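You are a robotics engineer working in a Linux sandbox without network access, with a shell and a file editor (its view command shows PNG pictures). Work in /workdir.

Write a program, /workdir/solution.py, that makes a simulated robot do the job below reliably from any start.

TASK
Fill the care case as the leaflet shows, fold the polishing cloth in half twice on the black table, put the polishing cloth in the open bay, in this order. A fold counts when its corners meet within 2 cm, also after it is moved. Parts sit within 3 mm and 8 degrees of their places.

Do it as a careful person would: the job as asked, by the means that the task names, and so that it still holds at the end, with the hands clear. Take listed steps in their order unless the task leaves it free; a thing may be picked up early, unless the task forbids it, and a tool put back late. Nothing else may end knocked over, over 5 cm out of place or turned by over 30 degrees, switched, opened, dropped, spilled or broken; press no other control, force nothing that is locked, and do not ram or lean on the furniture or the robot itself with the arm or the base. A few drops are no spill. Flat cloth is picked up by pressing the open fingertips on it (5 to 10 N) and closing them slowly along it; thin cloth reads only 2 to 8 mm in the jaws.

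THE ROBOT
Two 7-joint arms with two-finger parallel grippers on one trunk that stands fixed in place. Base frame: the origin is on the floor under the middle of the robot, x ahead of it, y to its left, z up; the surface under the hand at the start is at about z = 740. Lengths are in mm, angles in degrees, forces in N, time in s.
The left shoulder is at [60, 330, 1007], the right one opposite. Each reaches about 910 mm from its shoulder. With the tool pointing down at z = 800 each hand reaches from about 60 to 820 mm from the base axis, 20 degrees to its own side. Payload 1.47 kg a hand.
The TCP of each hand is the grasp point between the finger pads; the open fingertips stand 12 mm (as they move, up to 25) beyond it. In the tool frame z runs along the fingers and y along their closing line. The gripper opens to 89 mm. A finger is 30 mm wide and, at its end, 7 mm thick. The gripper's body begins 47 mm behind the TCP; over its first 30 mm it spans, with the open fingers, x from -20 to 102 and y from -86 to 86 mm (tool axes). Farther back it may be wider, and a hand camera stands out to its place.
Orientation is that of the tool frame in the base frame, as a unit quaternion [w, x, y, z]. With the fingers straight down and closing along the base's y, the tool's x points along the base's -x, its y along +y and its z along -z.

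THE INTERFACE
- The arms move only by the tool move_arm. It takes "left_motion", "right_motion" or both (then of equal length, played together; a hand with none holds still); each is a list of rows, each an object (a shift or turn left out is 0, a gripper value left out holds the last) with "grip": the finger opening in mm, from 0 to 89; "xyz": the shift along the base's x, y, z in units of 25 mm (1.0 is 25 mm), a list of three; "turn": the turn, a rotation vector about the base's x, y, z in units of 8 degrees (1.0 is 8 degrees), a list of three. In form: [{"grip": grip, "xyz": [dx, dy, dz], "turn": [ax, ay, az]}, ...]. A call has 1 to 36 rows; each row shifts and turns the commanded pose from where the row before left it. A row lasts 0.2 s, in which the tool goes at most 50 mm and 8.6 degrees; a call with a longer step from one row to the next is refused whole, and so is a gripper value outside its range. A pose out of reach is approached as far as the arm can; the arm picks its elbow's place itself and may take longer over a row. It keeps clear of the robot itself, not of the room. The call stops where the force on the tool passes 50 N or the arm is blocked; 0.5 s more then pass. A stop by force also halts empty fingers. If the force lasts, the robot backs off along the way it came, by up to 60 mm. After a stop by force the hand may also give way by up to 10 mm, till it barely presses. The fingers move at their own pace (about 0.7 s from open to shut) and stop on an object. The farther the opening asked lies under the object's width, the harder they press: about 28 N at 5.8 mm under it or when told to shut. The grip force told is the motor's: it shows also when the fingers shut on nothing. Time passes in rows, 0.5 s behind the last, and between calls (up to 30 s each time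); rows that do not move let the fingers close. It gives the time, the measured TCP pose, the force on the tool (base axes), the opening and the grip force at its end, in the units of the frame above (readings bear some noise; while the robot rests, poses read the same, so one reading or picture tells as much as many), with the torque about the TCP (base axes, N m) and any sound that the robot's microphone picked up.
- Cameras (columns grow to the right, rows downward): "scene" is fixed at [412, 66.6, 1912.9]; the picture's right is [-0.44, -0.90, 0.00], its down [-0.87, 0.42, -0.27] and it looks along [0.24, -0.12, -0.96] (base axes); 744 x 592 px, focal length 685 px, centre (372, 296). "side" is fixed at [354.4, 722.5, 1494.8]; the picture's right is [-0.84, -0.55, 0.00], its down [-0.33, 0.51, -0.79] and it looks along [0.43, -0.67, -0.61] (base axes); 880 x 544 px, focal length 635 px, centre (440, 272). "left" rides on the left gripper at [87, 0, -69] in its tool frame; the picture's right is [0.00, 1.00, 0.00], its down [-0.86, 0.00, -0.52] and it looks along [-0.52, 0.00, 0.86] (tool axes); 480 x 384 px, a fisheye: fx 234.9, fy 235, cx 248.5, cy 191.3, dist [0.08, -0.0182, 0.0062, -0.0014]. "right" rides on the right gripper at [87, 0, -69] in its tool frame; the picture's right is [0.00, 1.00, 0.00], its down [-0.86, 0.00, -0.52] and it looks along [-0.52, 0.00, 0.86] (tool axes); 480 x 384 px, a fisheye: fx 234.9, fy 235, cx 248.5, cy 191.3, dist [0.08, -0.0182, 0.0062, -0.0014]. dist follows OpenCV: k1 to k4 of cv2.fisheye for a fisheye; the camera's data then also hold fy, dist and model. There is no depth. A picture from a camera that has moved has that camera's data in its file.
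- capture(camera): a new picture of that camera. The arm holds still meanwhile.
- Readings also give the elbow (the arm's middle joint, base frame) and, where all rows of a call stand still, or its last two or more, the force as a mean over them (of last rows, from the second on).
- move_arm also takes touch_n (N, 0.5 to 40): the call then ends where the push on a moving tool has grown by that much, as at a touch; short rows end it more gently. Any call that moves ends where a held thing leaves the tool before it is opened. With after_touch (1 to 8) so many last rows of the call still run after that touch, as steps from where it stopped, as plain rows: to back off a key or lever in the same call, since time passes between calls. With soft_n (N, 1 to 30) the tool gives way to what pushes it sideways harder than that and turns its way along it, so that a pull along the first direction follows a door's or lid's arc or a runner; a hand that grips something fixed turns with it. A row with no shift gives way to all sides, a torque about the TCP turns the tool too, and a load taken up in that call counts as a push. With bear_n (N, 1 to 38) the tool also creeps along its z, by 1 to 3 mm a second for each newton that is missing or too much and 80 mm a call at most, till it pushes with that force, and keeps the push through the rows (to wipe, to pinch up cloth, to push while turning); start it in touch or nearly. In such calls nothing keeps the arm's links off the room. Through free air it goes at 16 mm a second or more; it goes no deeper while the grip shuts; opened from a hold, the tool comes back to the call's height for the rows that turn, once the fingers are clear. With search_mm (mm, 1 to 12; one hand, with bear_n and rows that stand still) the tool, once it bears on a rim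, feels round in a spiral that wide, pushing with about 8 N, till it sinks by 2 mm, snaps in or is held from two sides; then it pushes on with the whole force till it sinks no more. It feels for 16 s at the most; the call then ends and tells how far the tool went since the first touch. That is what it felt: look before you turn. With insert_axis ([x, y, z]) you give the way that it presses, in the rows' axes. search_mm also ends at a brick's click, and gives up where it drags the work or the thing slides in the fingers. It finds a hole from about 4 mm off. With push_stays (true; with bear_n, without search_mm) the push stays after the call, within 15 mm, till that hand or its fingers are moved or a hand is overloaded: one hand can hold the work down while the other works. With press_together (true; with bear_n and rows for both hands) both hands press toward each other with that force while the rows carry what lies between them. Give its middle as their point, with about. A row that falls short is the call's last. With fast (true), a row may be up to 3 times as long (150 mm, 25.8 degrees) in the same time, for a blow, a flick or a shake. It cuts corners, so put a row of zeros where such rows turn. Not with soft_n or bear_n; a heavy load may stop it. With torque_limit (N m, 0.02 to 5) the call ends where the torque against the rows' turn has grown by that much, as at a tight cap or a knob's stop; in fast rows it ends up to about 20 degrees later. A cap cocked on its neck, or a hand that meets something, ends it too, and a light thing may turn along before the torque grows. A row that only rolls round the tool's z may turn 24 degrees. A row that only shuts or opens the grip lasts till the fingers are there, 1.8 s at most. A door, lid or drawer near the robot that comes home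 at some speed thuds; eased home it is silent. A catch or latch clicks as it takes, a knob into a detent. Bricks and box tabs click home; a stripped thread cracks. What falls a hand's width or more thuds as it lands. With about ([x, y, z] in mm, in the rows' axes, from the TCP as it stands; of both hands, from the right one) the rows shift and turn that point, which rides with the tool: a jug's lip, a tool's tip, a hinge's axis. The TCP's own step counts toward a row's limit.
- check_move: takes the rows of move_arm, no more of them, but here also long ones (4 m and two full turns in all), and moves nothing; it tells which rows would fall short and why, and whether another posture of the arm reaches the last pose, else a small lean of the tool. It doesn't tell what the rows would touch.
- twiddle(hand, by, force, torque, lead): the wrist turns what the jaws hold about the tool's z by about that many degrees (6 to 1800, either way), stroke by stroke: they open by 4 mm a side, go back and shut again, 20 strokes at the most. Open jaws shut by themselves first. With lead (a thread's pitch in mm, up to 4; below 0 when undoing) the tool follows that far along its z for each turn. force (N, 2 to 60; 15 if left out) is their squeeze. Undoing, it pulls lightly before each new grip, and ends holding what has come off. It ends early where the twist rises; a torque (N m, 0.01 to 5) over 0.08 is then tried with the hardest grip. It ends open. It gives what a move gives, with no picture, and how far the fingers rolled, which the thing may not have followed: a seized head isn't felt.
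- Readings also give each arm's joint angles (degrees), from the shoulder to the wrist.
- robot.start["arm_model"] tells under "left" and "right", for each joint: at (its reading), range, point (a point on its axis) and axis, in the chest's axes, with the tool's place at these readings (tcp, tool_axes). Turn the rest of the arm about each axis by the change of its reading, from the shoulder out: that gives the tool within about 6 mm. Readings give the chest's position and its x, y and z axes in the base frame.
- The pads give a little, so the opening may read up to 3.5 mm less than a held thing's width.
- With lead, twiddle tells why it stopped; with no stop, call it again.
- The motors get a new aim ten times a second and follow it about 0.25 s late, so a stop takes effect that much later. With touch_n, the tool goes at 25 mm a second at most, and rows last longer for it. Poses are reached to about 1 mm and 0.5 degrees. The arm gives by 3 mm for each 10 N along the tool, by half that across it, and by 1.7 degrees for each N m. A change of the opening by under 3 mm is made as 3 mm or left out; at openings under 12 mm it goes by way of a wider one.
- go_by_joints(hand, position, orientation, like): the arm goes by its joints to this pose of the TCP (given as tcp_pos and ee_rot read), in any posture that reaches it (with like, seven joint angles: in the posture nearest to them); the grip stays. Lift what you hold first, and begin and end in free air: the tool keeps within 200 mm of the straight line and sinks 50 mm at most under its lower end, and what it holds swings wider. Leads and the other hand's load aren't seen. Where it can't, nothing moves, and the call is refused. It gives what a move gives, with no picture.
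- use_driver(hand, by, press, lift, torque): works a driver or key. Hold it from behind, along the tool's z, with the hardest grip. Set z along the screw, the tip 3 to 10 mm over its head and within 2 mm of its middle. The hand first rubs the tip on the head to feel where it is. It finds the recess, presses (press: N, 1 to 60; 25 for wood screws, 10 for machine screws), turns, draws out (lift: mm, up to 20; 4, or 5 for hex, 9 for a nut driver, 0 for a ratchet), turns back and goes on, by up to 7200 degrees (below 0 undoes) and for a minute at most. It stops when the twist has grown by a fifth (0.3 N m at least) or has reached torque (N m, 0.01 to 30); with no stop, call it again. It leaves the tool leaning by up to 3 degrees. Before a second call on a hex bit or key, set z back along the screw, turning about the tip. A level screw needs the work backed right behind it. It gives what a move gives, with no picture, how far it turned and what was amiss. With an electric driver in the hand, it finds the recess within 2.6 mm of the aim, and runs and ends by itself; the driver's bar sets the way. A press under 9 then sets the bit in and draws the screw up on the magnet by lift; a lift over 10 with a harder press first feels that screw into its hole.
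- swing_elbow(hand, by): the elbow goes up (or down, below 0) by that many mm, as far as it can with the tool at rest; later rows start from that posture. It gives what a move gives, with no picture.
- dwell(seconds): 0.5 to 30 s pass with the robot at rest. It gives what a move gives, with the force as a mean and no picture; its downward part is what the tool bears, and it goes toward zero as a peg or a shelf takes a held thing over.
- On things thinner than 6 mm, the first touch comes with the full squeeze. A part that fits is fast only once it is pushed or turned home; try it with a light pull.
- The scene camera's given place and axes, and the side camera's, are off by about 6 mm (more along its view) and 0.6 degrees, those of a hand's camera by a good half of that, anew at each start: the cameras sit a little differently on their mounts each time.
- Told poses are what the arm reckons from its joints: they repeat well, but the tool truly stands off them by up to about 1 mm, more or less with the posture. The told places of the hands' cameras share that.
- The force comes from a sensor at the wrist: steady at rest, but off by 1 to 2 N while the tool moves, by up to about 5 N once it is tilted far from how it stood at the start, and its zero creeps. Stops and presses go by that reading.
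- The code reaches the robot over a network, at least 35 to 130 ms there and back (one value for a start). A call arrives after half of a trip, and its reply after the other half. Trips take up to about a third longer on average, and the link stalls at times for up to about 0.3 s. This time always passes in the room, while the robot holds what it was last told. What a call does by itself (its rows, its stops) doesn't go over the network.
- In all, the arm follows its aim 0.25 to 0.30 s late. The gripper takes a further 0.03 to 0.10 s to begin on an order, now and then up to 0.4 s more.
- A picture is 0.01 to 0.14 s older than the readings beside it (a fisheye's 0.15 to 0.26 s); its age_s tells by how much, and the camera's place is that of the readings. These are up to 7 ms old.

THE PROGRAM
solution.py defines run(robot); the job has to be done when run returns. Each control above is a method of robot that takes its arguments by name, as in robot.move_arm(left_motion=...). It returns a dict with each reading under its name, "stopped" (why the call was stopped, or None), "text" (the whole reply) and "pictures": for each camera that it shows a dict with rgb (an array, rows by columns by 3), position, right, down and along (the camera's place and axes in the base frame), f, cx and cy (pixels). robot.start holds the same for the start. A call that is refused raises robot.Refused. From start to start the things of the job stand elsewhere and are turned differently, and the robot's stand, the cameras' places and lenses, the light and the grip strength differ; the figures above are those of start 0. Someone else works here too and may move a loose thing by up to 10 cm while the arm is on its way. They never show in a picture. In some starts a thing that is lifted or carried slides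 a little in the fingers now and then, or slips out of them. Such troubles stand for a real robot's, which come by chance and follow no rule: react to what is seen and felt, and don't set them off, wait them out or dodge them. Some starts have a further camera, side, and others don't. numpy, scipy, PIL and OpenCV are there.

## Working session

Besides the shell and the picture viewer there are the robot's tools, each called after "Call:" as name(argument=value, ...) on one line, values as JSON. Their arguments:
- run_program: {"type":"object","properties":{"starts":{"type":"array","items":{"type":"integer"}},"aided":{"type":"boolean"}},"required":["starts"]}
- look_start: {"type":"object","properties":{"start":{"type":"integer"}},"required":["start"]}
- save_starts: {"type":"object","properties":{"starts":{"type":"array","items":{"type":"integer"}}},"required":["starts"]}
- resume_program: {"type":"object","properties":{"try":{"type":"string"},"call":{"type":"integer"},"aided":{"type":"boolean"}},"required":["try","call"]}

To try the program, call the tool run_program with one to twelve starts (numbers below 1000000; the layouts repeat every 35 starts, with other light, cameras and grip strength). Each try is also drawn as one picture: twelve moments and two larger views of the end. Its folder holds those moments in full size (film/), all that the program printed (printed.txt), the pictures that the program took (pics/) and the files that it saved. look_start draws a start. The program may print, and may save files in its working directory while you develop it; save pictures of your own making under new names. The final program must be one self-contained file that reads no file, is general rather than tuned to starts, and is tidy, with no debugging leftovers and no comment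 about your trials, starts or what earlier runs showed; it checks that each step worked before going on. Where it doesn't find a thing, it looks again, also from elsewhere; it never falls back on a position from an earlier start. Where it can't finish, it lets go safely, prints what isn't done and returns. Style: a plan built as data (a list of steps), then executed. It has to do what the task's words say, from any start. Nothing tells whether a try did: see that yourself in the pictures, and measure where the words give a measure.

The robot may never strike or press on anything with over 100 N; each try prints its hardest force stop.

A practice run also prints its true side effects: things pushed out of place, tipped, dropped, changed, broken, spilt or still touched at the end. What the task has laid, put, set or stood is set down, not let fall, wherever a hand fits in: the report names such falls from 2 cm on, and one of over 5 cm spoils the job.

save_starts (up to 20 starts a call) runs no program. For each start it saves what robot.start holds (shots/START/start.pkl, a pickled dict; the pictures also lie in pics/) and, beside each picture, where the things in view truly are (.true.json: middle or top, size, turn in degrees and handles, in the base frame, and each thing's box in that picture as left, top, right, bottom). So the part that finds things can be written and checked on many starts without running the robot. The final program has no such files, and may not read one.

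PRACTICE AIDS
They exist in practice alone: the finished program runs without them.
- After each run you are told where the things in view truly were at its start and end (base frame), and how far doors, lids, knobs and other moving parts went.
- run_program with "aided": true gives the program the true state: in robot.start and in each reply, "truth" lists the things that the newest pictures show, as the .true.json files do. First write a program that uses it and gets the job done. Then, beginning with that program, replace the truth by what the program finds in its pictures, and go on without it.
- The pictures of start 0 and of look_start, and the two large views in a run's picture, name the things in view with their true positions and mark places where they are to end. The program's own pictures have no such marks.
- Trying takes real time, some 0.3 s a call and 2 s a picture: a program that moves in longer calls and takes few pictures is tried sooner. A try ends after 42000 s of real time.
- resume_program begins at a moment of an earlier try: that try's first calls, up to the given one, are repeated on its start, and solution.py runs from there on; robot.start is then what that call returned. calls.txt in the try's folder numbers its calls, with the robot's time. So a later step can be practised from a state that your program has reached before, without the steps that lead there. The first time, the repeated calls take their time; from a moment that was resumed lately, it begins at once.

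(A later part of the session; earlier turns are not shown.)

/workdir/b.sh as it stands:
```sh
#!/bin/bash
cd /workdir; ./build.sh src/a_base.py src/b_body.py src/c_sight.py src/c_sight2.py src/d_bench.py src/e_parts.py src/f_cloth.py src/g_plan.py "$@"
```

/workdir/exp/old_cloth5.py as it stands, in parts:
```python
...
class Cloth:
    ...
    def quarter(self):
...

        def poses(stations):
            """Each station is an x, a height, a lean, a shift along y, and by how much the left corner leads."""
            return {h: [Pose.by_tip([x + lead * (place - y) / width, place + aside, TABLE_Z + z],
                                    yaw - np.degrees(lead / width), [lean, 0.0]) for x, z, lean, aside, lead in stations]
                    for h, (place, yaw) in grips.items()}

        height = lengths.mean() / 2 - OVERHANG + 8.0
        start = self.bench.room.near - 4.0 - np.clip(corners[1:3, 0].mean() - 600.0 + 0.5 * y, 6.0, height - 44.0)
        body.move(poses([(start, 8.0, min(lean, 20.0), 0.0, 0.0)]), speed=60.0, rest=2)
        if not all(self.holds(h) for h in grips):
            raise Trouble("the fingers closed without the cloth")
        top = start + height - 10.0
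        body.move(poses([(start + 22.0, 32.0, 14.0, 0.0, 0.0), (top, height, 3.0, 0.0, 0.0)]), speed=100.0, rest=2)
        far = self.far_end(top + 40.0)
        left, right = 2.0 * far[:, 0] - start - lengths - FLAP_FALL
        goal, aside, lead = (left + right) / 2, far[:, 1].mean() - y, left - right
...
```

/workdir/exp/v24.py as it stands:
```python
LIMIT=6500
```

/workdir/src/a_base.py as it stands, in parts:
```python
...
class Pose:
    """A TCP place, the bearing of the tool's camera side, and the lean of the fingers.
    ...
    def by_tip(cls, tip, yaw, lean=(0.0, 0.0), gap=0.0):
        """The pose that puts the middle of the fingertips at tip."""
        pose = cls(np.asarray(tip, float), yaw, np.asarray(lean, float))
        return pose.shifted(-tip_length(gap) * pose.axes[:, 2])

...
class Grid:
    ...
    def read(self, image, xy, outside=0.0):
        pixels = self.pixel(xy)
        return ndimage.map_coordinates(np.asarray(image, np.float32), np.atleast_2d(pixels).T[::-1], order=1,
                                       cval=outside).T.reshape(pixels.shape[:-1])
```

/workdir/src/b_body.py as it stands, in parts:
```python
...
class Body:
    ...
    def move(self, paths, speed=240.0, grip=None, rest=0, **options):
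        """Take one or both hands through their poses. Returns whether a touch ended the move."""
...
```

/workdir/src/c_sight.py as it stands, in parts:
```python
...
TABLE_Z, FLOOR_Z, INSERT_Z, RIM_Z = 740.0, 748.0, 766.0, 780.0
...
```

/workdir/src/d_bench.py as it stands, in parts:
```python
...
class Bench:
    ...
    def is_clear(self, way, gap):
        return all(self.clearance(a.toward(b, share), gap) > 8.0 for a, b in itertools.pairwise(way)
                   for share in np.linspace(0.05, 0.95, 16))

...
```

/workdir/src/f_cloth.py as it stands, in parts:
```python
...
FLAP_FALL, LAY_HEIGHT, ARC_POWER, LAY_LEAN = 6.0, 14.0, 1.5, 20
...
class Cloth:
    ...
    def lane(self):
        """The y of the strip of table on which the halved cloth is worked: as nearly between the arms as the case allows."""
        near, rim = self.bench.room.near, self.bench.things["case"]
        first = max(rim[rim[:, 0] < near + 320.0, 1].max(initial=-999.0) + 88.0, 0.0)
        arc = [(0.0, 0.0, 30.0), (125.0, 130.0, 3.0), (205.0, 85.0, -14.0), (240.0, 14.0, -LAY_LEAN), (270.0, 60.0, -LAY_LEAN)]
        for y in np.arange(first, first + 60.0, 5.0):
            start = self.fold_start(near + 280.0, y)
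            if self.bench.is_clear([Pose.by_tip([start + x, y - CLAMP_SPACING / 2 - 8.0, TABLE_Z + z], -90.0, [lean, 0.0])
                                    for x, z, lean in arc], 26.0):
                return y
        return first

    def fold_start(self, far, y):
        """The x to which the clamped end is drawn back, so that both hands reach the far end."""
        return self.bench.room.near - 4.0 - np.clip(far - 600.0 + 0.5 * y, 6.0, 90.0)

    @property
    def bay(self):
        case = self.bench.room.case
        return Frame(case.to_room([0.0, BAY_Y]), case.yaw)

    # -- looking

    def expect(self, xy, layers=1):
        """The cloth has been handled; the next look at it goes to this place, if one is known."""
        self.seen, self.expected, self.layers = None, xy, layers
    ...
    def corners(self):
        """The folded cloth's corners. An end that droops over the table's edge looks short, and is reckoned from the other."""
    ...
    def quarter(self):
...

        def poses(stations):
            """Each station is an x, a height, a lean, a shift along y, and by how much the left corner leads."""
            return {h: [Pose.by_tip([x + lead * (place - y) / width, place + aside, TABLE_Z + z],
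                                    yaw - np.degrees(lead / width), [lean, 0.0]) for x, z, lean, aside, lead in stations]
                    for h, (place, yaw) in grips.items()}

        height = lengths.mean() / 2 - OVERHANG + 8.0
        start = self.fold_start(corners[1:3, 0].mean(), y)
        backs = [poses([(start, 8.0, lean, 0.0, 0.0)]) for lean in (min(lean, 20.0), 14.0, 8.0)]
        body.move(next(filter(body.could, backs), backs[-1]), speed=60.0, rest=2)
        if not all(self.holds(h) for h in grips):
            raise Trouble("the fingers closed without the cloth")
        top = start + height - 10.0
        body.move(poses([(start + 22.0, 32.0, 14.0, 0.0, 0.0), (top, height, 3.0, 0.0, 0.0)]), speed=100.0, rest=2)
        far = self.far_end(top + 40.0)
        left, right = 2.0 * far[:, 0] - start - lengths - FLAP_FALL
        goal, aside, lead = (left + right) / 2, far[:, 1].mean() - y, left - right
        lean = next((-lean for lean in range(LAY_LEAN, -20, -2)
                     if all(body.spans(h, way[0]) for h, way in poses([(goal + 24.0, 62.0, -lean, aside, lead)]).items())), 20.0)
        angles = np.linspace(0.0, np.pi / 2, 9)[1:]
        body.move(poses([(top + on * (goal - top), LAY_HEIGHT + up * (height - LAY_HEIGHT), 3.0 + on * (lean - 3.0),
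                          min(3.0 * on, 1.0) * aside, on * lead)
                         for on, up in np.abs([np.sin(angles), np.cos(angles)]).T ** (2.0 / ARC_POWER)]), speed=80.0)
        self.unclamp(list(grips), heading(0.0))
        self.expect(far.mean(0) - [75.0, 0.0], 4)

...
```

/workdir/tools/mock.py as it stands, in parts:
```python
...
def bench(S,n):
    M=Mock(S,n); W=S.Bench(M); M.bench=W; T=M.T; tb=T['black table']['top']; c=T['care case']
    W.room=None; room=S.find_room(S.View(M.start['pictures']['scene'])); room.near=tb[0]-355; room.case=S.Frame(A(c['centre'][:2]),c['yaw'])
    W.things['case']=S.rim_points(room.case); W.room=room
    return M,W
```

```bash
cd /workdir; python - <<'EOF'
p='src/f_cloth.py'; s=open(p).read()
def rep(a,b):
    global s
    assert s.count(a)==1,(s.count(a),a)
    s=s.replace(a,b)
a=s.index("        near, rim = self.bench.room.near, self.bench.things[\"case\"]"); b=s.index("    @property\n    def bay(self):")
s=s[:a]+'''        rim = self.bench.things["case"]
        return float(np.max(rim[rim[:, 0] < self.bench.room.near + 320.0, 1] + 90.0, initial=0.0))

'''+s[b:]
rep('''        def poses(stations):
            """Each station is an x, a height, a lean, a shift along y, and by how much the left corner leads."""
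            return {h: [Pose.by_tip([x + lead * (place - y) / width, place + aside, TABLE_Z + z],
''','''        def poses(stations, lowest=0.0):
            """Each station is an x, a height, a lean, a shift along y, and by how much the left corner leads.

            The right hand stays above a lowest height where its camera has to pass over the parts.
            """
            return {h: [Pose.by_tip([x + lead * (place - y) / width, place + aside, TABLE_Z + max(z, lowest * (h == "right"))],
''')
rep("start = self.fold_start(corners[1:3, 0].mean(), y)","start = self.bench.room.near - 4.0 - np.clip(corners[1:3, 0].mean() - 600.0 + 0.5 * y, 6.0, height - 44.0)")
rep('''        body.move(poses([(top + on * (goal - top), LAY_HEIGHT + up * (height - LAY_HEIGHT), 3.0 + on * (lean - 3.0),
                          min(3.0 * on, 1.0) * aside, on * lead)
                         for on, up in np.abs([np.sin(angles), np.cos(angles)]).T ** (2.0 / ARC_POWER)]), speed=80.0)
''','''        arc = [(top + on * (goal - top), LAY_HEIGHT + up * (height - LAY_HEIGHT), 3.0 + on * (lean - 3.0), min(3.0 * on, 1.0) * aside, on * lead)
               for on, up in np.abs([np.sin(angles), np.cos(angles)]).T ** (2.0 / ARC_POWER)]
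        onward = arc[-3:] + [(goal + 24.0, LAY_HEIGHT + 10.0, lean, aside, lead)]
        lowest = next((z for z in LAY_HEIGHT + np.arange(0.0, 30.0, 4.0) if self.bench.is_clear(poses(onward, z)["right"], 26.0)), 44.0)
        body.move(poses(arc, lowest), speed=80.0)
''')
open(p,'w').write(s)
EOF
./b.sh exp/lib.py exp/e13.py exp/v24.py; cd tools; timeout 550 python dry.py 3 9 27 8 0| cut -c1-330
```

```text
3 ['MIDDLE [475, 221] lane 76 bay [521, -245] -2', 'LANDINGS [(90.0, 180, 88, [20, -1]), (-90.0, 180, -92, [20, -1])]', 'SAYS All done.'] {'left roll@park': 175, 'close@clamp': 1, 'left stretch@clamp': 194, 'left stretch@quarter': 189, 'close@quarter': 1, 'close@unclamp': 1, 'close@park': 1}
9 ['MIDDLE [625, 177] lane 31 bay [679, -289] 2', 'LANDINGS [(-90.0, -180, -88, [20, 1]), (90.0, -180, 92, [20, 1])]', 'SAYS All done.'] {'close@hang': 1, 'close@clamp': 1, 'close@quarter': 1, 'close@unclamp': 1, 'close@park': 1}
27 ['MIDDLE [575, 142] lane 0 bay [657, -334] -9', 'LANDINGS [(-90.0, 180, -99, [20, -3]), (90.0, 180, 81, [20, -3])]', 'SAYS All done.'] {'close@quarter': 1, 'close@unclamp': 1, 'close@park': 1}
8 ['MIDDLE [575, 154] lane 6 bay [693, -331] 19', 'LANDINGS [(90.0, -180, 109, [19, 7]), (-90.0, -180, -71, [19, 7])]', 'SAYS All done.'] {'close@quarter': 1, 'close@unclamp': 1, 'close@park': 1}
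0 ['MIDDLE [625, 33] lane 0 bay [781, -339] 158', 'LANDINGS [(90.0, 0, 68, [19, -7]), (-90.0, 0, -112, [19, -7])]', 'SAYS All done.'] {'close@quarter': 1, 'close@unclamp': 1}
```

Call:
run_program(starts=[143,149,167,158,157,140,145,147,152,150,164,169], aided=true)

```text
start 143: the program ran to its end; ended at 921 s after 453 calls; force stops 0; side effects: none; picture: runs/024_start143/film.png
truly, at the start (base frame, mm): care case middle [523.0, -184.0, 760.0], turned -2.0 degrees; groove wash bottle middle [438.0, 592.0, 789.0], turned -61.0 degrees; stylus drops vial middle [383.0, 299.0, 770.0], turned -146.0 degrees; bubble level middle [541.0, 310.0, 756.0], turned -108.0 degrees; singles adapter middle [752.0, 386.0, 759.0], turned 17.0 degrees; tip putty pot middle [669.0, 584.0, 760.0], turned -111.0 degrees; groove brush middle [492.0, 412.0, 759.0], turned 31.0 degrees; polishing cloth middle [500.0, 155.0, 756.0], its own corners [[479.0, 266.0, 741.0], [499.0, 169.0, 741.0], [604.0, 48.0, 741.0], [392.0, 105.0, 741.0]], 30% lying open; black table top [650.0, 80.0, 740.0], turned -90.0 degrees; open bay top [521.0, -244.0, 748.0], turned -2.0 degrees; care kit leaflet middle [801.0, 107.0, 873.0], turned -101.0 degrees
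truly, at the end (base frame, mm): care case middle [522.0, -184.0, 760.0], turned -2.0 degrees; groove wash bottle middle [457.0, -51.0, 797.0], turned -124.0 degrees; stylus drops vial middle [445.0, -115.0, 778.0], turned -103.0 degrees; bubble level middle [526.0, -53.0, 764.0], turned -65.0 degrees; singles adapter middle [596.0, -57.0, 767.0], turned 19.0 degrees; tip putty pot middle [603.0, -120.0, 768.0], turned -138.0 degrees; groove brush middle [525.0, -118.0, 767.0], turned -2.0 degrees; polishing cloth middle [527.0, -250.0, 755.0], its own corners [[441.0, -315.0, 749.0], [455.0, -309.0, 750.0], [453.0, -308.0, 749.0], [454.0, -320.0, 754.0]], 26% lying open; black table top [650.0, 80.0, 740.0], turned -90.0 degrees; open bay top [520.0, -245.0, 748.0], turned -2.0 degrees

start 149: the program ran to its end; ended at 1030 s after 477 calls; force stops 0; side effects: none; picture: runs/024_start149/film.png
truly, at the start (base frame, mm): care case middle [677.0, -228.0, 760.0], turned 2.0 degrees; groove wash bottle middle [582.0, 236.0, 789.0], turned 120.0 degrees; stylus drops vial middle [494.0, 360.0, 770.0], turned -30.0 degrees; bubble level middle [604.0, 407.0, 756.0], turned 157.0 degrees; singles adapter middle [782.0, 80.0, 759.0], turned -25.0 degrees; tip putty pot middle [759.0, 208.0, 760.0], turned -59.0 degrees; groove brush middle [763.0, 363.0, 759.0], turned 42.0 degrees; polishing cloth middle [614.0, 100.0, 764.0], its own corners [[581.0, 209.0, 742.0], [616.0, 95.0, 741.0], [710.0, 60.0, 750.0], [556.0, 139.0, 770.0]], 19% lying open; black table top [800.0, 30.0, 740.0], turned -90.0 degrees; open bay top [679.0, -289.0, 748.0], turned 2.0 degrees
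truly, at the end (base frame, mm): care case middle [677.0, -228.0, 760.0], turned 2.0 degrees; groove wash bottle middle [603.0, -101.0, 797.0], turned 108.0 degrees; stylus drops vial middle [595.0, -165.0, 778.0], turned 5.0 degrees; bubble level middle [673.0, -99.0, 764.0], turned 162.0 degrees; singles adapter middle [743.0, -95.0, 767.0], turned -25.0 degrees; tip putty pot middle [753.0, -160.0, 768.0], turned -123.0 degrees; groove brush middle [675.0, -162.0, 767.0], turned 1.0 degrees; polishing cloth middle [685.0, -296.0, 753.0], its own corners [[610.0, -362.0, 750.0], [610.0, -361.0, 756.0], [602.0, -361.0, 759.0], [608.0, -363.0, 759.0]], 26% lying open; black table top [800.0, 30.0, 740.0], turned -90.0 degrees; open bay top [679.0, -289.0, 748.0], turned 2.0 degrees

start 167: the program ran to its end; ended at 811 s after 395 calls; force stops 0; side effects: none; picture: runs/024_start167/film.png
truly, at the start (base frame, mm): care case middle [667.0, -274.0, 760.0], turned -9.0 degrees; groove wash bottle middle [529.0, 245.0, 789.0], turned -102.0 degrees; stylus drops vial middle [664.0, 399.0, 770.0], turned -89.0 degrees; bubble level middle [556.0, 338.0, 756.0], turned 89.0 degrees; singles adapter middle [811.0, 239.0, 759.0], turned 91.0 degrees; tip putty pot middle [519.0, 392.0, 760.0], turned 180.0 degrees; groove brush middle [748.0, 360.0, 759.0], turned 147.0 degrees; polishing cloth middle [600.0, 105.0, 756.0], its own corners [[579.0, 216.0, 741.0], [599.0, 119.0, 741.0], [704.0, -2.0, 741.0], [492.0, 55.0, 741.0]], 30% lying open; black table top [750.0, 30.0, 740.0], turned -90.0 degrees; open bay top [658.0, -335.0, 748.0], turned -9.0 degrees
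truly, at the end (base frame, mm): care case middle [667.0, -274.0, 760.0], turned -9.0 degrees; groove wash bottle middle [617.0, -135.0, 797.0], turned -125.0 degrees; stylus drops vial middle [598.0, -197.0, 778.0], turned -134.0 degrees; bubble level middle [687.0, -145.0, 764.0], turned 131.0 degrees; singles adapter middle [755.0, -155.0, 767.0], turned 52.0 degrees; tip putty pot middle [755.0, -221.0, 768.0], turned 78.0 degrees; groove brush middle [676.0, -208.0, 767.0], turned 171.0 degrees; polishing cloth middle [661.0, -348.0, 755.0], its own corners [[574.0, -398.0, 749.0], [580.0, -396.0, 758.0], [571.0, -392.0, 755.0], [577.0, -398.0, 751.0]], 25% lying open; black table top [750.0, 30.0, 740.0], turned -90.0 degrees; open bay top [658.0, -334.0, 748.0], turned -9.0 degrees

start 158: the program ran to its end; ended at 746 s after 370 calls; force stops 0; side effects: none; picture: runs/024_start158/film.png
truly, at the start (base frame, mm): care case middle [626.0, -256.0, 760.0], turned -55.0 degrees; groove wash bottle middle [708.0, 340.0, 789.0], turned 88.0 degrees; stylus drops vial middle [494.0, 293.0, 770.0], turned -13.0 degrees; bubble level middle [613.0, 352.0, 756.0], turned -61.0 degrees; singles adapter middle [435.0, 277.0, 759.0], turned 166.0 degrees; tip putty pot middle [780.0, 224.0, 760.0], turned -170.0 degrees; groove brush middle [584.0, 488.0, 759.0], turned 28.0 degrees; polishing cloth middle [549.0, 130.0, 761.0], its own corners [[516.0, 244.0, 741.0], [554.0, 137.0, 741.0], [655.0, 49.0, 765.0], [514.0, 143.0, 753.0]], 21% lying open; black table top [700.0, 30.0, 740.0], turned -90.0 degrees; open bay top [576.0, -291.0, 748.0], turned -55.0 degrees
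truly, at the end (base frame, mm): care case middle [626.0, -256.0, 760.0], turned -55.0 degrees; groove wash bottle middle [692.0, -125.0, 797.0], turned 27.0 degrees; stylus drops vial middle [633.0, -153.0, 778.0], turned -26.0 degrees; bubble level middle [733.0, -180.0, 764.0], turned -90.0 degrees; singles adapter middle [772.0, -239.0, 767.0], turned 81.0 degrees; tip putty pot middle [726.0, -282.0, 768.0], turned 150.0 degrees; groove brush middle [680.0, -218.0, 767.0], turned -54.0 degrees; polishing cloth middle [574.0, -300.0, 752.0], its own corners [[477.0, -274.0, 755.0], [477.0, -270.0, 753.0], [477.0, -274.0, 751.0], [476.0, -275.0, 749.0]], 26% lying open; black table top [700.0, 30.0, 740.0], turned -90.0 degrees; open bay top [576.0, -292.0, 748.0], turned -55.0 degrees

start 157: the program ran to its end; ended at 1045 s after 484 calls; force stops 0; side effects: none; picture: runs/024_start157/film.png
truly, at the start (base frame, mm): care case middle [609.0, -255.0, 760.0], turned -159.0 degrees; groove wash bottle middle [514.0, 216.0, 789.0], turned -42.0 degrees; stylus drops vial middle [452.0, 485.0, 770.0], turned -79.0 degrees; bubble level middle [828.0, 479.0, 756.0], turned -54.0 degrees; singles adapter middle [711.0, 575.0, 759.0], turned -159.0 degrees; tip putty pot middle [712.0, 376.0, 760.0], turned -46.0 degrees; groove brush middle [517.0, 434.0, 759.0], turned -180.0 degrees; polishing cloth middle [560.0, 131.0, 761.0], its own corners [[516.0, 269.0, 743.0], [556.0, 142.0, 741.0], [657.0, 45.0, 741.0], [505.0, 138.0, 761.0]], 28% lying open; black table top [750.0, 80.0, 740.0], turned -90.0 degrees; open bay top [587.0, -198.0, 748.0], turned -159.0 degrees
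truly, at the end (base frame, mm): care case middle [609.0, -255.0, 760.0], turned -159.0 degrees; groove wash bottle middle [721.0, -351.0, 797.0], turned -74.0 degrees; stylus drops vial middle [708.0, -288.0, 778.0], turned -147.0 degrees; bubble level middle [657.0, -377.0, 764.0], turned -84.0 degrees; singles adapter middle [591.0, -401.0, 767.0], turned 126.0 degrees; tip putty pot middle [561.0, -345.0, 768.0], turned -118.0 degrees; groove brush middle [634.0, -316.0, 767.0], turned -159.0 degrees; polishing cloth middle [593.0, -203.0, 753.0], its own corners [[548.0, -290.0, 750.0], [549.0, -290.0, 749.0], [549.0, -296.0, 754.0], [545.0, -296.0, 752.0]], 27% lying open; black table top [750.0, 80.0, 740.0], turned -90.0 degrees; open bay top [587.0, -198.0, 748.0], turned -159.0 degrees

start 140: the program ran to its end; ended at 865 s after 409 calls; force stops 0; side effects: none; picture: runs/024_start140/film.png
truly, at the start (base frame, mm): care case middle [758.0, -396.0, 760.0], turned 158.0 degrees; groove wash bottle middle [469.0, 211.0, 789.0], turned 116.0 degrees; stylus drops vial middle [594.0, 289.0, 770.0], turned -48.0 degrees; bubble level middle [817.0, 415.0, 756.0], turned 175.0 degrees; singles adapter middle [726.0, 257.0, 759.0], turned -72.0 degrees; tip putty pot middle [594.0, 40.0, 760.0], turned -169.0 degrees; groove brush middle [570.0, 207.0, 759.0], turned 5.0 degrees; polishing cloth middle [684.0, 67.0, 761.0], its own corners [[615.0, 151.0, 741.0], [677.0, 60.0, 741.0], [824.0, 16.0, 746.0], [610.0, 63.0, 743.0]], 24% lying open; black table top [800.0, -70.0, 740.0], turned -90.0 degrees; open bay top [781.0, -339.0, 748.0], turned 158.0 degrees
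truly, at the end (base frame, mm): care case middle [758.0, -395.0, 760.0], turned 159.0 degrees; groove wash bottle middle [777.0, -541.0, 797.0], turned 65.0 degrees; stylus drops vial middle [809.0, -485.0, 778.0], turned -125.0 degrees; bubble level middle [711.0, -516.0, 764.0], turned -159.0 degrees; singles adapter middle [646.0, -489.0, 767.0], turned 161.0 degrees; tip putty pot middle [662.0, -428.0, 768.0], turned 156.0 degrees; groove brush middle [734.0, -457.0, 767.0], turned -22.0 degrees; polishing cloth middle [783.0, -349.0, 755.0], its own corners [[689.0, -374.0, 761.0], [687.0, -377.0, 751.0], [688.0, -379.0, 750.0], [689.0, -380.0, 749.0]], 26% lying open; black table top [800.0, -70.0, 740.0], turned -90.0 degrees; open bay top [781.0, -338.0, 748.0], turned 159.0 degrees

start 145: the program ran to its end; ended at 825 s after 408 calls; force stops 0; side effects: none; picture: runs/024_start145/film.png
truly, at the start (base frame, mm): care case middle [571.0, -311.0, 760.0], turned 137.0 degrees; groove wash bottle middle [638.0, 171.0, 789.0], turned 99.0 degrees; stylus drops vial middle [344.0, 491.0, 770.0], turned -151.0 degrees; bubble level middle [444.0, 398.0, 756.0], turned 68.0 degrees; singles adapter middle [665.0, 494.0, 759.0], turned 24.0 degrees; tip putty pot middle [346.0, 214.0, 760.0], turned 104.0 degrees; groove brush middle [396.0, 131.0, 759.0], turned 177.0 degrees; polishing cloth middle [463.0, 67.0, 757.0], its own corners [[458.0, 170.0, 741.0], [449.0, 70.0, 741.0], [534.0, -6.0, 746.0], [389.0, 94.0, 741.0]], 25% lying open; black table top [650.0, 30.0, 740.0], turned -90.0 degrees; open bay top [612.0, -267.0, 748.0], turned 137.0 degrees
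truly, at the end (base frame, mm): care case middle [571.0, -311.0, 760.0], turned 137.0 degrees; groove wash bottle middle [533.0, -453.0, 797.0], turned 88.0 degrees; stylus drops vial middle [583.0, -414.0, 778.0], turned 104.0 degrees; bubble level middle [482.0, -407.0, 764.0], turned -128.0 degrees; singles adapter middle [430.0, -358.0, 767.0], turned -38.0 degrees; tip putty pot middle [469.0, -306.0, 768.0], turned 45.0 degrees; groove brush middle [526.0, -359.0, 767.0], turned -43.0 degrees; polishing cloth middle [610.0, -282.0, 758.0], its own corners [[509.0, -272.0, 753.0], [510.0, -266.0, 750.0], [511.0, -266.0, 749.0], [519.0, -288.0, 760.0]], 24% lying open; black table top [650.0, 30.0, 740.0], turned -90.0 degrees; open bay top [612.0, -267.0, 748.0], turned 137.0 degrees

start 147: the program ran to its end; ended at 1108 s after 520 calls; force stops 0; side effects: none; picture: runs/024_start147/film.png
truly, at the start (base frame, mm): care case middle [704.0, -376.0, 760.0], turned -173.0 degrees; groove wash bottle middle [792.0, 260.0, 789.0], turned 153.0 degrees; stylus drops vial middle [583.0, 297.0, 770.0], turned 147.0 degrees; bubble level middle [549.0, 495.0, 756.0], turned 134.0 degrees; singles adapter middle [622.0, 372.0, 759.0], turned 136.0 degrees; tip putty pot middle [736.0, 412.0, 760.0], turned 29.0 degrees; groove brush middle [518.0, 378.0, 759.0], turned 147.0 degrees; polishing cloth middle [613.0, 9.0, 762.0], its own corners [[561.0, 111.0, 741.0], [623.0, 16.0, 741.0], [703.0, -14.0, 754.0], [546.0, -1.0, 741.0]], 20% lying open; black table top [750.0, -20.0, 740.0], turned -90.0 degrees; open bay top [697.0, -316.0, 748.0], turned -173.0 degrees
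truly, at the end (base frame, mm): care case middle [704.0, -376.0, 760.0], turned -173.0 degrees; groove wash bottle middle [789.0, -498.0, 797.0], turned 89.0 degrees; stylus drops vial middle [791.0, -432.0, 778.0], turned 90.0 degrees; bubble level middle [720.0, -505.0, 764.0], turned -29.0 degrees; singles adapter middle [648.0, -513.0, 767.0], turned 76.0 degrees; tip putty pot middle [635.0, -451.0, 768.0], turned -48.0 degrees; groove brush middle [712.0, -442.0, 767.0], turned -174.0 degrees; polishing cloth middle [702.0, -330.0, 756.0], its own corners [[629.0, -398.0, 763.0], [630.0, -394.0, 761.0], [629.0, -395.0, 753.0], [644.0, -401.0, 764.0]], 24% lying open; black table top [750.0, -20.0, 740.0], turned -90.0 degrees; open bay top [697.0, -316.0, 748.0], turned -173.0 degrees

start 152: the program ran to its end; ended at 840 s after 398 calls; force stops 0; side effects: none; picture: runs/024_start152/film.png
truly, at the start (base frame, mm): care case middle [628.0, -441.0, 760.0], turned 173.0 degrees; groove wash bottle middle [704.0, 136.0, 789.0], turned 90.0 degrees; stylus drops vial middle [565.0, 202.0, 770.0], turned 65.0 degrees; bubble level middle [726.0, 457.0, 756.0], turned 146.0 degrees; singles adapter middle [480.0, 273.0, 759.0], turned 66.0 degrees; tip putty pot middle [397.0, 137.0, 760.0], turned 139.0 degrees; groove brush middle [573.0, 363.0, 759.0], turned 10.0 degrees; polishing cloth middle [557.0, -46.0, 763.0], its own corners [[556.0, 94.0, 747.0], [566.0, -40.0, 741.0], [619.0, -78.0, 745.0], [497.0, -26.0, 742.0]], 22% lying open; black table top [700.0, -70.0, 740.0], turned -90.0 degrees; open bay top [635.0, -380.0, 748.0], turned 173.0 degrees
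truly, at the end (base frame, mm): care case middle [628.0, -441.0, 760.0], turned 173.0 degrees; groove wash bottle middle [683.0, -579.0, 797.0], turned 24.0 degrees; stylus drops vial middle [701.0, -516.0, 778.0], turned 71.0 degrees; bubble level middle [614.0, -570.0, 764.0], turned -25.0 degrees; singles adapter middle [544.0, -562.0, 767.0], turned -14.0 degrees; tip putty pot middle [544.0, -497.0, 768.0], turned 73.0 degrees; groove brush middle [621.0, -507.0, 767.0], turned -7.0 degrees; polishing cloth middle [638.0, -392.0, 756.0], its own corners [[551.0, -446.0, 752.0], [552.0, -447.0, 750.0], [559.0, -447.0, 749.0], [562.0, -450.0, 755.0]], 25% lying open; black table top [700.0, -70.0, 740.0], turned -90.0 degrees; open bay top [635.0, -380.0, 748.0], turned 173.0 degrees

start 150: the program ran to its end; ended at 898 s after 428 calls; force stops 0; side effects: none; picture: runs/024_start150/film.png
truly, at the start (base frame, mm): care case middle [697.0, -252.0, 760.0], turned 40.0 degrees; groove wash bottle middle [827.0, 291.0, 789.0], turned 7.0 degrees; stylus drops vial middle [485.0, 482.0, 770.0], turned 102.0 degrees; bubble level middle [549.0, 458.0, 756.0], turned 124.0 degrees; singles adapter middle [499.0, 365.0, 759.0], turned 161.0 degrees; tip putty pot middle [674.0, 340.0, 760.0], turned -103.0 degrees; groove brush middle [731.0, 427.0, 759.0], turned 116.0 degrees; polishing cloth middle [688.0, 42.0, 760.0], its own corners [[672.0, 150.0, 741.0], [694.0, 40.0, 741.0], [788.0, -43.0, 745.0], [616.0, 78.0, 761.0]], 24% lying open; black table top [800.0, 30.0, 740.0], turned -90.0 degrees; open bay top [736.0, -299.0, 748.0], turned 40.0 degrees
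truly, at the end (base frame, mm): care case middle [697.0, -252.0, 760.0], turned 40.0 degrees; groove wash bottle middle [561.0, -196.0, 797.0], turned -91.0 degrees; stylus drops vial middle [593.0, -252.0, 778.0], turned 52.0 degrees; bubble level middle [615.0, -152.0, 764.0], turned 90.0 degrees; singles adapter middle [668.0, -106.0, 767.0], turned 158.0 degrees; tip putty pot middle [716.0, -152.0, 768.0], turned -146.0 degrees; groove brush middle [656.0, -201.0, 767.0], turned -140.0 degrees; polishing cloth middle [753.0, -306.0, 761.0], its own corners [[725.0, -400.0, 755.0], [727.0, -400.0, 753.0], [730.0, -398.0, 751.0], [742.0, -394.0, 755.0]], 21% lying open; black table top [800.0, 30.0, 740.0], turned -90.0 degrees; open bay top [736.0, -299.0, 748.0], turned 40.0 degrees

start 164: the program ran to its end; ended at 1393 s after 626 calls; force stops 0; side effects: none; picture: runs/024_start164/film.png
truly, at the start (base frame, mm): care case middle [541.0, -327.0, 760.0], turned 5.0 degrees; groove wash bottle middle [565.0, 259.0, 789.0], turned 98.0 degrees; stylus drops vial middle [385.0, 473.0, 770.0], turned -78.0 degrees; bubble level middle [503.0, 396.0, 756.0], turned 32.0 degrees; singles adapter middle [419.0, 347.0, 759.0], turned 35.0 degrees; tip putty pot middle [326.0, 377.0, 760.0], turned 101.0 degrees; groove brush middle [744.0, 291.0, 759.0], turned -96.0 degrees; polishing cloth middle [541.0, 145.0, 760.0], its own corners [[510.0, 259.0, 741.0], [546.0, 151.0, 741.0], [646.0, 59.0, 759.0], [458.0, 129.0, 741.0]], 25% lying open; black table top [650.0, 30.0, 740.0], turned -90.0 degrees; open bay top [547.0, -387.0, 748.0], turned 5.0 degrees; care kit leaflet middle [844.0, 0.0, 873.0], turned -90.0 degrees
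truly, at the end (base frame, mm): care case middle [541.0, -326.0, 760.0], turned 5.0 degrees; groove wash bottle middle [459.0, -203.0, 797.0], turned 135.0 degrees; stylus drops vial middle [455.0, -268.0, 778.0], turned -179.0 degrees; bubble level middle [529.0, -196.0, 764.0], turned 67.0 degrees; singles adapter middle [599.0, -190.0, 767.0], turned 45.0 degrees; tip putty pot middle [613.0, -254.0, 768.0], turned -33.0 degrees; groove brush middle [535.0, -261.0, 767.0], turned -175.0 degrees; polishing cloth middle [480.0, 97.0, 744.0], its own corners [[334.0, 246.0, 741.0], [337.0, -34.0, 752.0], [606.0, -55.0, 742.0], [611.0, 236.0, 741.0]], 88% lying open; black table top [650.0, 30.0, 740.0], turned -90.0 degrees; open bay top [546.0, -387.0, 748.0], turned 5.0 degrees

start 169: the program ran to its end; ended at 754 s after 416 calls; force stops 0; side effects: none; picture: runs/024_start169/film.png
truly, at the start (base frame, mm): care case middle [455.0, -385.0, 760.0], turned -103.0 degrees; groove wash bottle middle [548.0, 383.0, 789.0], turned -123.0 degrees; stylus drops vial middle [467.0, 406.0, 770.0], turned -74.0 degrees; bubble level middle [366.0, 276.0, 756.0], turned -20.0 degrees; singles adapter middle [680.0, 269.0, 759.0], turned -86.0 degrees; tip putty pot middle [463.0, 169.0, 760.0], turned -116.0 degrees; groove brush middle [276.0, 227.0, 759.0], turned 131.0 degrees; polishing cloth middle [374.0, -26.0, 761.0], its own corners [[337.0, 88.0, 741.0], [346.0, -30.0, 741.0], [460.0, -72.0, 748.0], [310.0, -10.0, 741.0]], 24% lying open; black table top [550.0, -120.0, 740.0], turned -90.0 degrees; open bay top [396.0, -371.0, 748.0], turned -103.0 degrees
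truly, at the end (base frame, mm): care case middle [455.0, -385.0, 760.0], turned -103.0 degrees; groove wash bottle middle [598.0, -347.0, 797.0], turned -169.0 degrees; stylus drops vial middle [538.0, -323.0, 778.0], turned 177.0 degrees; bubble level middle [582.0, -415.0, 764.0], turned -16.0 degrees; singles adapter middle [565.0, -483.0, 767.0], turned -162.0 degrees; tip putty pot middle [502.0, -477.0, 768.0], turned -175.0 degrees; groove brush middle [519.0, -400.0, 767.0], turned 76.0 degrees; polishing cloth middle [325.0, 3.0, 742.0], its own corners [[177.0, 78.0, 742.0], [465.0, 79.0, 741.0], [474.0, 76.0, 741.0], [181.0, 76.0, 740.0]], 51% lying open; black table top [550.0, -120.0, 740.0], turned -90.0 degrees; open bay top [396.0, -371.0, 748.0], turned -103.0 degrees
```

```bash
cd /workdir; for s in 143 149 167 158 157 140 145 147 152 150; do echo == $s; grep -v '^  ' runs/024_start$s/log.txt | grep -E "^(SAYS|BUG|PAIRS|Q rel|LEAN|CLAMP|DID fold|DID put|DID draw|LANDINGS)" | cut -c1-150 | sed 's/top-bottom//' ; done
```

```text
== 143
DID fold the cloth t768 r3032
PAIRS  [(74, [3, 2, 3]), (372, [3, 8, 2])]
PAIRS  [(237, [-7, 2, 2]), (244, [-4, 3, 2])]
PAIRS  [(158, [-8, 2, 1]), (162, [-3, 3, 2])]
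LEAN 0.0 ['left', 'right']
LEAN 32.0 ['right']
CLAMP (1, 32.0) {'right': ([123, 90], 2.7)} [[-17, 79, 33], [264, 90, 3], [268, 87, 1], [-20, 76, 18]]
DID fold the cloth again t829 r3383
Q rel [[11, 1, -2], [-4, 0, -1], [-1, -3, -2], [-6, 3, 4]] max 18
Q rel [[-11, -2, -2], [4, 2, -1], [0, 5, -2], [7, -5, 5]] max 20
Q rel [[-10, -1, -3], [4, 2, -1], [1, 6, -1], [5, -6, 5]] max 18
LANDINGS [(-90.0, 180, -92, [20, -1]), (90.0, 180, 88, [20, -1])]
LEAN 32.0 ['right']
LEAN 32.0 ['right']
CLAMP (0, 32.0) {'right': ([32, -90], 5.7)} [[-18, -74, 30], [-10, -70, 16], [-11, -67, 17], [-8, -77, 23]]
DID put the cloth in the bay t899 r3781
Q rel [[-10, -1, -2], [4, 4, 0], [2, 5, -2], [3, -7, 4]] max 15
DID draw the cloth off the bay's walls t913 r3861
Q rel [[-10, -2, -2], [4, 4, 0], [2, 5, -2], [3, -7, 4]] max 15
SAYS All done.
== 149
DID fold the cloth t853 r4628
PAIRS  [(21, [-5, 6, 17]), (335, [0, 2, 4])]
PAIRS  [(187, [-5, -5, 17]), (190, [-2, -1, 4])]
PAIRS  [(99, [-5, -5, 17]), (99, [-3, 0, 5])]
LEAN 32.0 ['left', 'right']
LEAN 32.0 ['right']
CLAMP (0, 32.0) {'left': ([88, 90], 2.9), 'right': ([-32, -90], 2.9)} [[287, 75, 1], [282, 70, 18], [-17, 64, 30], [-16, 64, 26]]
DID fold the cloth again t943 r5046
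Q rel [[-2, 2, -6], [-4, 0, -1], [6, -2, 2], [-2, 0, 4]] max 12
Q rel [[1, 0, -6], [4, 1, 0], [-6, 1, 2], [2, -1, 4]] max 11
Q rel [[2, -1, -4], [4, 1, 0], [-6, 1, 2], [0, -2, 3]] max 9
LANDINGS [(90.0, -180, 91, [20, 1]), (-90.0, -180, -89, [20, 1])]
LEAN 32.0 ['right']
LEAN 32.0 ['right']
CLAMP (0, 32.0) {'right': ([-8, 90], 7.2)} [[-15, -70, 14], [-14, -69, 15], [-16, -69, 27], [-15, -72, 26]]
DID put the cloth in the bay t1022 r5659
Q rel [[2, 0, -6], [2, 1, 0], [-6, 1, 3], [0, -1, 3]] max 12
SAYS All done.
== 167
SAYS seat the singles adapter: stopped in row 5 (left hand): the held thing left the tool; the commanded pose is now the measured one
DID fold the cloth t627 r2280
PAIRS  [(-4, [0, 4, 4]), (292, [2, 3, 2])]
PAIRS  [(159, [-3, 2, 2]), (165, [-5, -1, 4])]
PAIRS  [(80, [-3, 2, 1]), (82, [-5, -1, 4])]
LEAN 32.0 ['left', 'right']
LEAN 32.0 ['right']
CLAMP (0, 32.0) {'left': ([60, 90], 2.8), 'right': ([-60, -90], 2.8)} [[270, 79, 1], [-13, 75, 24], [-16, 76, 30], [265, 78, 5]]
DID fold the cloth again t698 r2761
Q rel [[0, 4, -3], [-3, -4, 3], [5, -3, 0], [-3, 2, -1]] max 10
Q rel [[-1, -3, -3], [4, 3, 3], [-6, 3, 0], [3, -2, -1]] max 10
Q rel [[0, -2, -6], [4, 2, 4], [-6, 3, 2], [2, -2, 0]] max 11
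Q rel [[-1, -3, -4], [4, 1, 4], [-5, 3, 0], [3, -2, 0]] max 10
LANDINGS [(-90.0, 180, -99, [20, -3]), (90.0, 180, 81, [20, -3])]
LEAN 32.0 ['right']
LEAN 32.0 ['right']
CLAMP (0, 32.0) {'right': ([-44, -90], 4.8)} [[-21, -75, 17], [-11, -73, 28], [-15, -72, 33], [-13, -77, 22]]
DID put the cloth in the bay t798 r3372
Q rel [[-2, -2, -4], [4, 0, 5], [-4, 4, 2], [2, -2, -2]] max 11
SAYS All done.
== 158
DID fold the cloth t590 r2357
PAIRS  [(4, [-1, 1, 2]), (320, [0, 0, 3])]
PAIRS  [(176, [0, -1, 3]), (181, [0, -1, 2])]
PAIRS  [(73, [0, -1, 6]), (80, [0, -1, 1])]
LEAN 32.0 ['left', 'right']
LEAN 32.0 ['right']
CLAMP (0, 32.0) {'left': ([61, 90], 2.9), 'right': ([-59, -90], 2.9)} [[-13, 71, 25], [-15, 69, 29], [287, 77, 3], [288, 79, 2]]
DID fold the cloth again t656 r2811
Q rel [[-1, 0, 3], [3, -2, 0], [-2, 0, -1], [-1, 2, -3]] max 7
Q rel [[2, 0, 3], [-4, 2, 0], [1, 0, -1], [0, -3, -3]] max 7
Q rel [[2, 0, 4], [-4, 2, 0], [2, 0, 0], [0, -2, -2]] max 7
LANDINGS [(90.0, 180, 35, [11, -16]), (-90.0, 0, 35, [-11, 16])]
LEAN 32.0 ['right']
LEAN 32.0 ['right']
CLAMP (0, 32.0) {'right': ([-40, 90], 8.1)} [[-11, -71, 26], [-15, -69, 28], [-11, -72, 20], [-17, -74, 16]]
DID put the cloth in the bay t735 r3362
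Q rel [[0, -1, 3], [0, 3, 1], [0, -1, -1], [-1, -2, -3]] max 6
SAYS All done.
== 157
SAYS seat the bubble level: stopped in row 11 (right hand): the held thing left the tool; the commanded pose is now the measured one
SAYS spread the cloth: a corner left the fingers
DID fold the cloth t878 r4141
PAIRS  [(15, [1, 0, 6]), (332, [0, -1, 3])]
PAIRS  [(190, [0, 0, 4]), (197, [-1, 2, 4])]
PAIRS  [(102, [-1, 0, 9]), (108, [-1, 1, 6])]
LEAN 32.0 ['left', 'right']
LEAN 32.0 ['right']
CLAMP (0, 32.0) {'left': ([89, 90], 2.7), 'right': ([-31, -90], 2.7)} [[286, 78, 5], [288, 76, 1], [-15, 69, 26], [-16, 69, 29]]
DID fold the cloth again t955 r4523
Q rel [[-3, -1, 0], [-1, -2, -2], [0, 2, 2], [3, 1, 0]] max 6
Q rel [[2, 2, 0], [0, 3, -2], [1, -3, 2], [-3, -1, 0]] max 7
Q rel [[2, 2, 0], [0, 4, -5], [0, -3, 4], [-4, -2, 1]] max 11
LANDINGS [(90.0, 0, 111, [19, 7]), (-90.0, 0, -69, [19, 7])]
LEAN 32.0 ['right']
LEAN 32.0 ['right']
CLAMP (0, 32.0) {'right': ([-7, 90], 6.6)} [[-17, -70, 16], [-18, -67, 11], [-18, -76, 24], [-21, -74, 22]]
DID put the cloth in the bay t1033 r4989
Q rel [[0, 3, -1], [1, 3, -2], [1, -3, 3], [-3, -3, 1]] max 8
SAYS All done.
== 140
SAYS spread the cloth: the fingers closed without the cloth
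DID fold the cloth t708 r3796
PAIRS  [(-127, [-1, -2, 5]), (186, [2, -4, 10])]
PAIRS  [(67, [3, 1, 9]), (76, [0, 0, 5])]
PAIRS  [(67, [3, 1, 13]), (74, [0, -1, 5])]
LEAN 32.0 ['left', 'right']
LEAN 32.0 ['right']
CLAMP (0, 32.0) {'left': ([58, 90], 2.9), 'right': ([-62, -90], 2.9)} [[-16, 64, 26], [-15, 66, 27], [286, 73, 6], [286, 74, 1]]
DID fold the cloth again t776 r4196
Q rel [[1, -4, 6], [2, 0, -2], [-1, 2, -1], [-1, 4, -3]] max 12
Q rel [[0, 4, 6], [-2, 1, -2], [1, -1, -1], [1, -3, -3]] max 11
Q rel [[-1, 4, 8], [-1, 1, -2], [2, -1, -2], [1, -3, -4]] max 14
LANDINGS [(-90.0, 0, -111, [19, -7]), (90.0, 0, 69, [19, -7])]
LEAN 32.0 ['right']
LEAN 32.0 ['right']
CLAMP (0, 32.0) {'right': ([-39, -90], 5.5)} [[-10, -69, 33], [-13, -71, 32], [-8, -73, 27], [-15, -75, 17]]
DID put the cloth in the bay t855 r4689
Q rel [[1, 4, 8], [-1, 0, -2], [0, -2, -3], [1, -2, -4]] max 13
SAYS All done.
== 145
SAYS spread the cloth: the fingers closed without the cloth
SAYS spread the cloth: stopped in row 3 (left hand): the held thing left the tool; the commanded pose is now the measured one
DID fold the cloth t668 r2542
PAIRS  [(-29, [2, 4, 1]), (267, [0, 8, 1])]
PAIRS  [(138, [-8, 0, 1]), (146, [-4, 3, 1])]
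PAIRS  [(79, [-7, 0, 2]), (81, [-4, 2, 1])]
LEAN 32.0 ['left', 'right']
LEAN 32.0 ['right']
CLAMP (0, 32.0) {'left': ([60, 90], 3.2), 'right': ([-60, -90], 2.9)} [[-14, 76, 25], [270, 78, 2], [274, 75, 1], [-10, 77, 16]]
DID fold the cloth again t734 r3015
Q rel [[1, 0, 1], [4, -1, -2], [8, -3, -3], [-14, 3, 5]] max 24
Q rel [[-1, 0, 1], [-5, 0, -2], [-10, 4, -3], [15, -4, 4]] max 27
Q rel [[0, 0, 3], [-5, 1, -3], [-9, 3, -6], [15, -3, 5]] max 27
LANDINGS [(90.0, 0, 47, [15, -14]), (-90.0, 0, -133, [15, -14])]
LEAN 32.0 ['right']
LEAN 0.0 ['right']
CLAMP (0, 32.0) {'right': ([-45, 90], 8.0)} [[-18, -78, 13], [-20, -76, 12], [-21, -74, 14], [-6, -81, 8]]
DID put the cloth in the bay t818 r3510
Q rel [[-3, 1, 0], [-2, 7, -3], [-1, 7, -4], [7, -15, 7]] max 26
SAYS All done.
== 147
DID fold the cloth t945 r5013
PAIRS  [(-104, [-5, 9, 10]), (182, [1, -5, 0])]
PAIRS  [(77, [-10, -3, 11]), (79, [5, 1, 1])]
PAIRS  [(68, [-10, -4, 11]), (81, [-5, 0, 3])]
LEAN 32.0 ['left', 'right']
LEAN 32.0 ['right']
CLAMP (0, 32.0) {'left': ([62, 90], 3.1), 'right': ([-58, -90], 2.8)} [[-15, 80, 26], [265, 70, 16], [275, 74, 5], [-12, 79, 18]]
DID fold the cloth again t1013 r5494
Q rel [[3, 0, 4], [2, -2, 2], [4, 0, -8], [-9, 2, 2]] max 17
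Q rel [[-3, 0, 4], [-2, 2, 1], [-4, 0, -8], [10, -2, 3]] max 18
Q rel [[-4, 0, 6], [-3, 3, 2], [-1, 0, -14], [8, -3, 6]] max 23
LANDINGS [(-90.0, 0, -83, [20, 2]), (90.0, 0, 97, [20, 2])]
LEAN 32.0 ['right']
LEAN 32.0 ['right']
CLAMP (0, 32.0) {'right': ([-41, -90], 4.9)} [[-19, -73, 31], [-18, -71, 27], [-21, -69, 21], [-11, -76, 23]]
DID put the cloth in the bay t1094 r5928
Q rel [[-4, -1, 3], [-3, 3, 1], [-4, 2, -7], [11, -4, 4]] max 20
SAYS All done.
== 152
SAYS spread the cloth: the fingers closed without the cloth
DID fold the cloth t686 r3277
PAIRS  [(-127, [4, 0, 1]), (170, [1, 3, 2])]
PAIRS  [(76, [-3, 1, 1]), (79, [0, 4, 2])]
PAIRS  [(77, [-3, 1, 3]), (78, [0, 4, 2])]
LEAN 32.0 ['left', 'right']
LEAN 32.0 ['right']
CLAMP (0, 32.0) {'left': ([58, 90], 2.7), 'right': ([-62, -90], 2.7)} [[-14, 74, 29], [267, 81, 3], [268, 77, 1], [-13, 73, 24]]
DID fold the cloth again t751 r3605
Q rel [[4, 0, 0], [0, 2, -1], [-1, -1, -2], [-2, 0, 4]] max 7
Q rel [[-4, 0, 0], [-1, -1, -1], [0, 2, -2], [4, 0, 4]] max 9
Q rel [[-5, 0, 0], [0, -1, -3], [1, 2, -4], [3, 0, 6]] max 10
LANDINGS [(90.0, 0, 83, [20, -2]), (-90.0, 0, -97, [20, -2])]
LEAN 32.0 ['right']
LEAN 32.0 ['right']
CLAMP (0, 32.0) {'right': ([-42, 90], 5.3)} [[-13, -75, 30], [-19, -75, 20], [-20, -70, 11], [-10, -76, 27]]
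DID put the cloth in the bay t828 r4090
Q rel [[-5, 2, 0], [-4, 0, -2], [3, 0, -2], [6, -2, 4]] max 12
SAYS All done.
== 150
SAYS spread the cloth: the fingers closed without the cloth
DID fold the cloth t709 r2718
PAIRS  [(32, [3, 1, 1]), (329, [0, 5, 2])]
PAIRS  [(192, [-4, 0, 2]), (203, [-2, 3, 1])]
PAIRS  [(115, [-5, 0, 3]), (116, [-2, 3, 1])]
LEAN 32.0 ['left', 'right']
LEAN 32.0 ['right']
CLAMP (0, 32.0) {'left': ([96, 90], 3.5), 'right': ([-24, -90], 2.8)} [[-14, 77, 26], [269, 78, 5], [272, 75, 4], [-12, 77, 19]]
DID fold the cloth again t797 r3213
Q rel [[6, -2, 0], [3, 1, 0], [1, 0, -2], [-10, 2, 2]] max 17
Q rel [[-6, 2, 0], [-4, 0, 0], [-2, 0, -2], [10, -2, 3]] max 17
Q rel [[-6, 2, -1], [-2, 0, -1], [-2, 1, -3], [10, -2, 6]] max 17
Q rel [[-6, 2, -1], [-4, 0, -1], [-2, 1, -2], [10, -2, 4]] max 17
LANDINGS [(90.0, -180, 130, [15, 13]), (-90.0, -180, -50, [15, 13])]
LEAN 32.0 ['right']
LEAN 32.0 ['right']
CLAMP (0, 32.0) {'right': ([-12, 90], 4.5)} [[-12, -74, 31], [-15, -76, 25], [-14, -76, 16], [-6, -79, 21]]
DID put the cloth in the bay t889 r3734
Q rel [[-6, -2, 2], [-4, -2, 0], [-1, 0, -2], [11, 4, 2]] max 18
SAYS All done.
```

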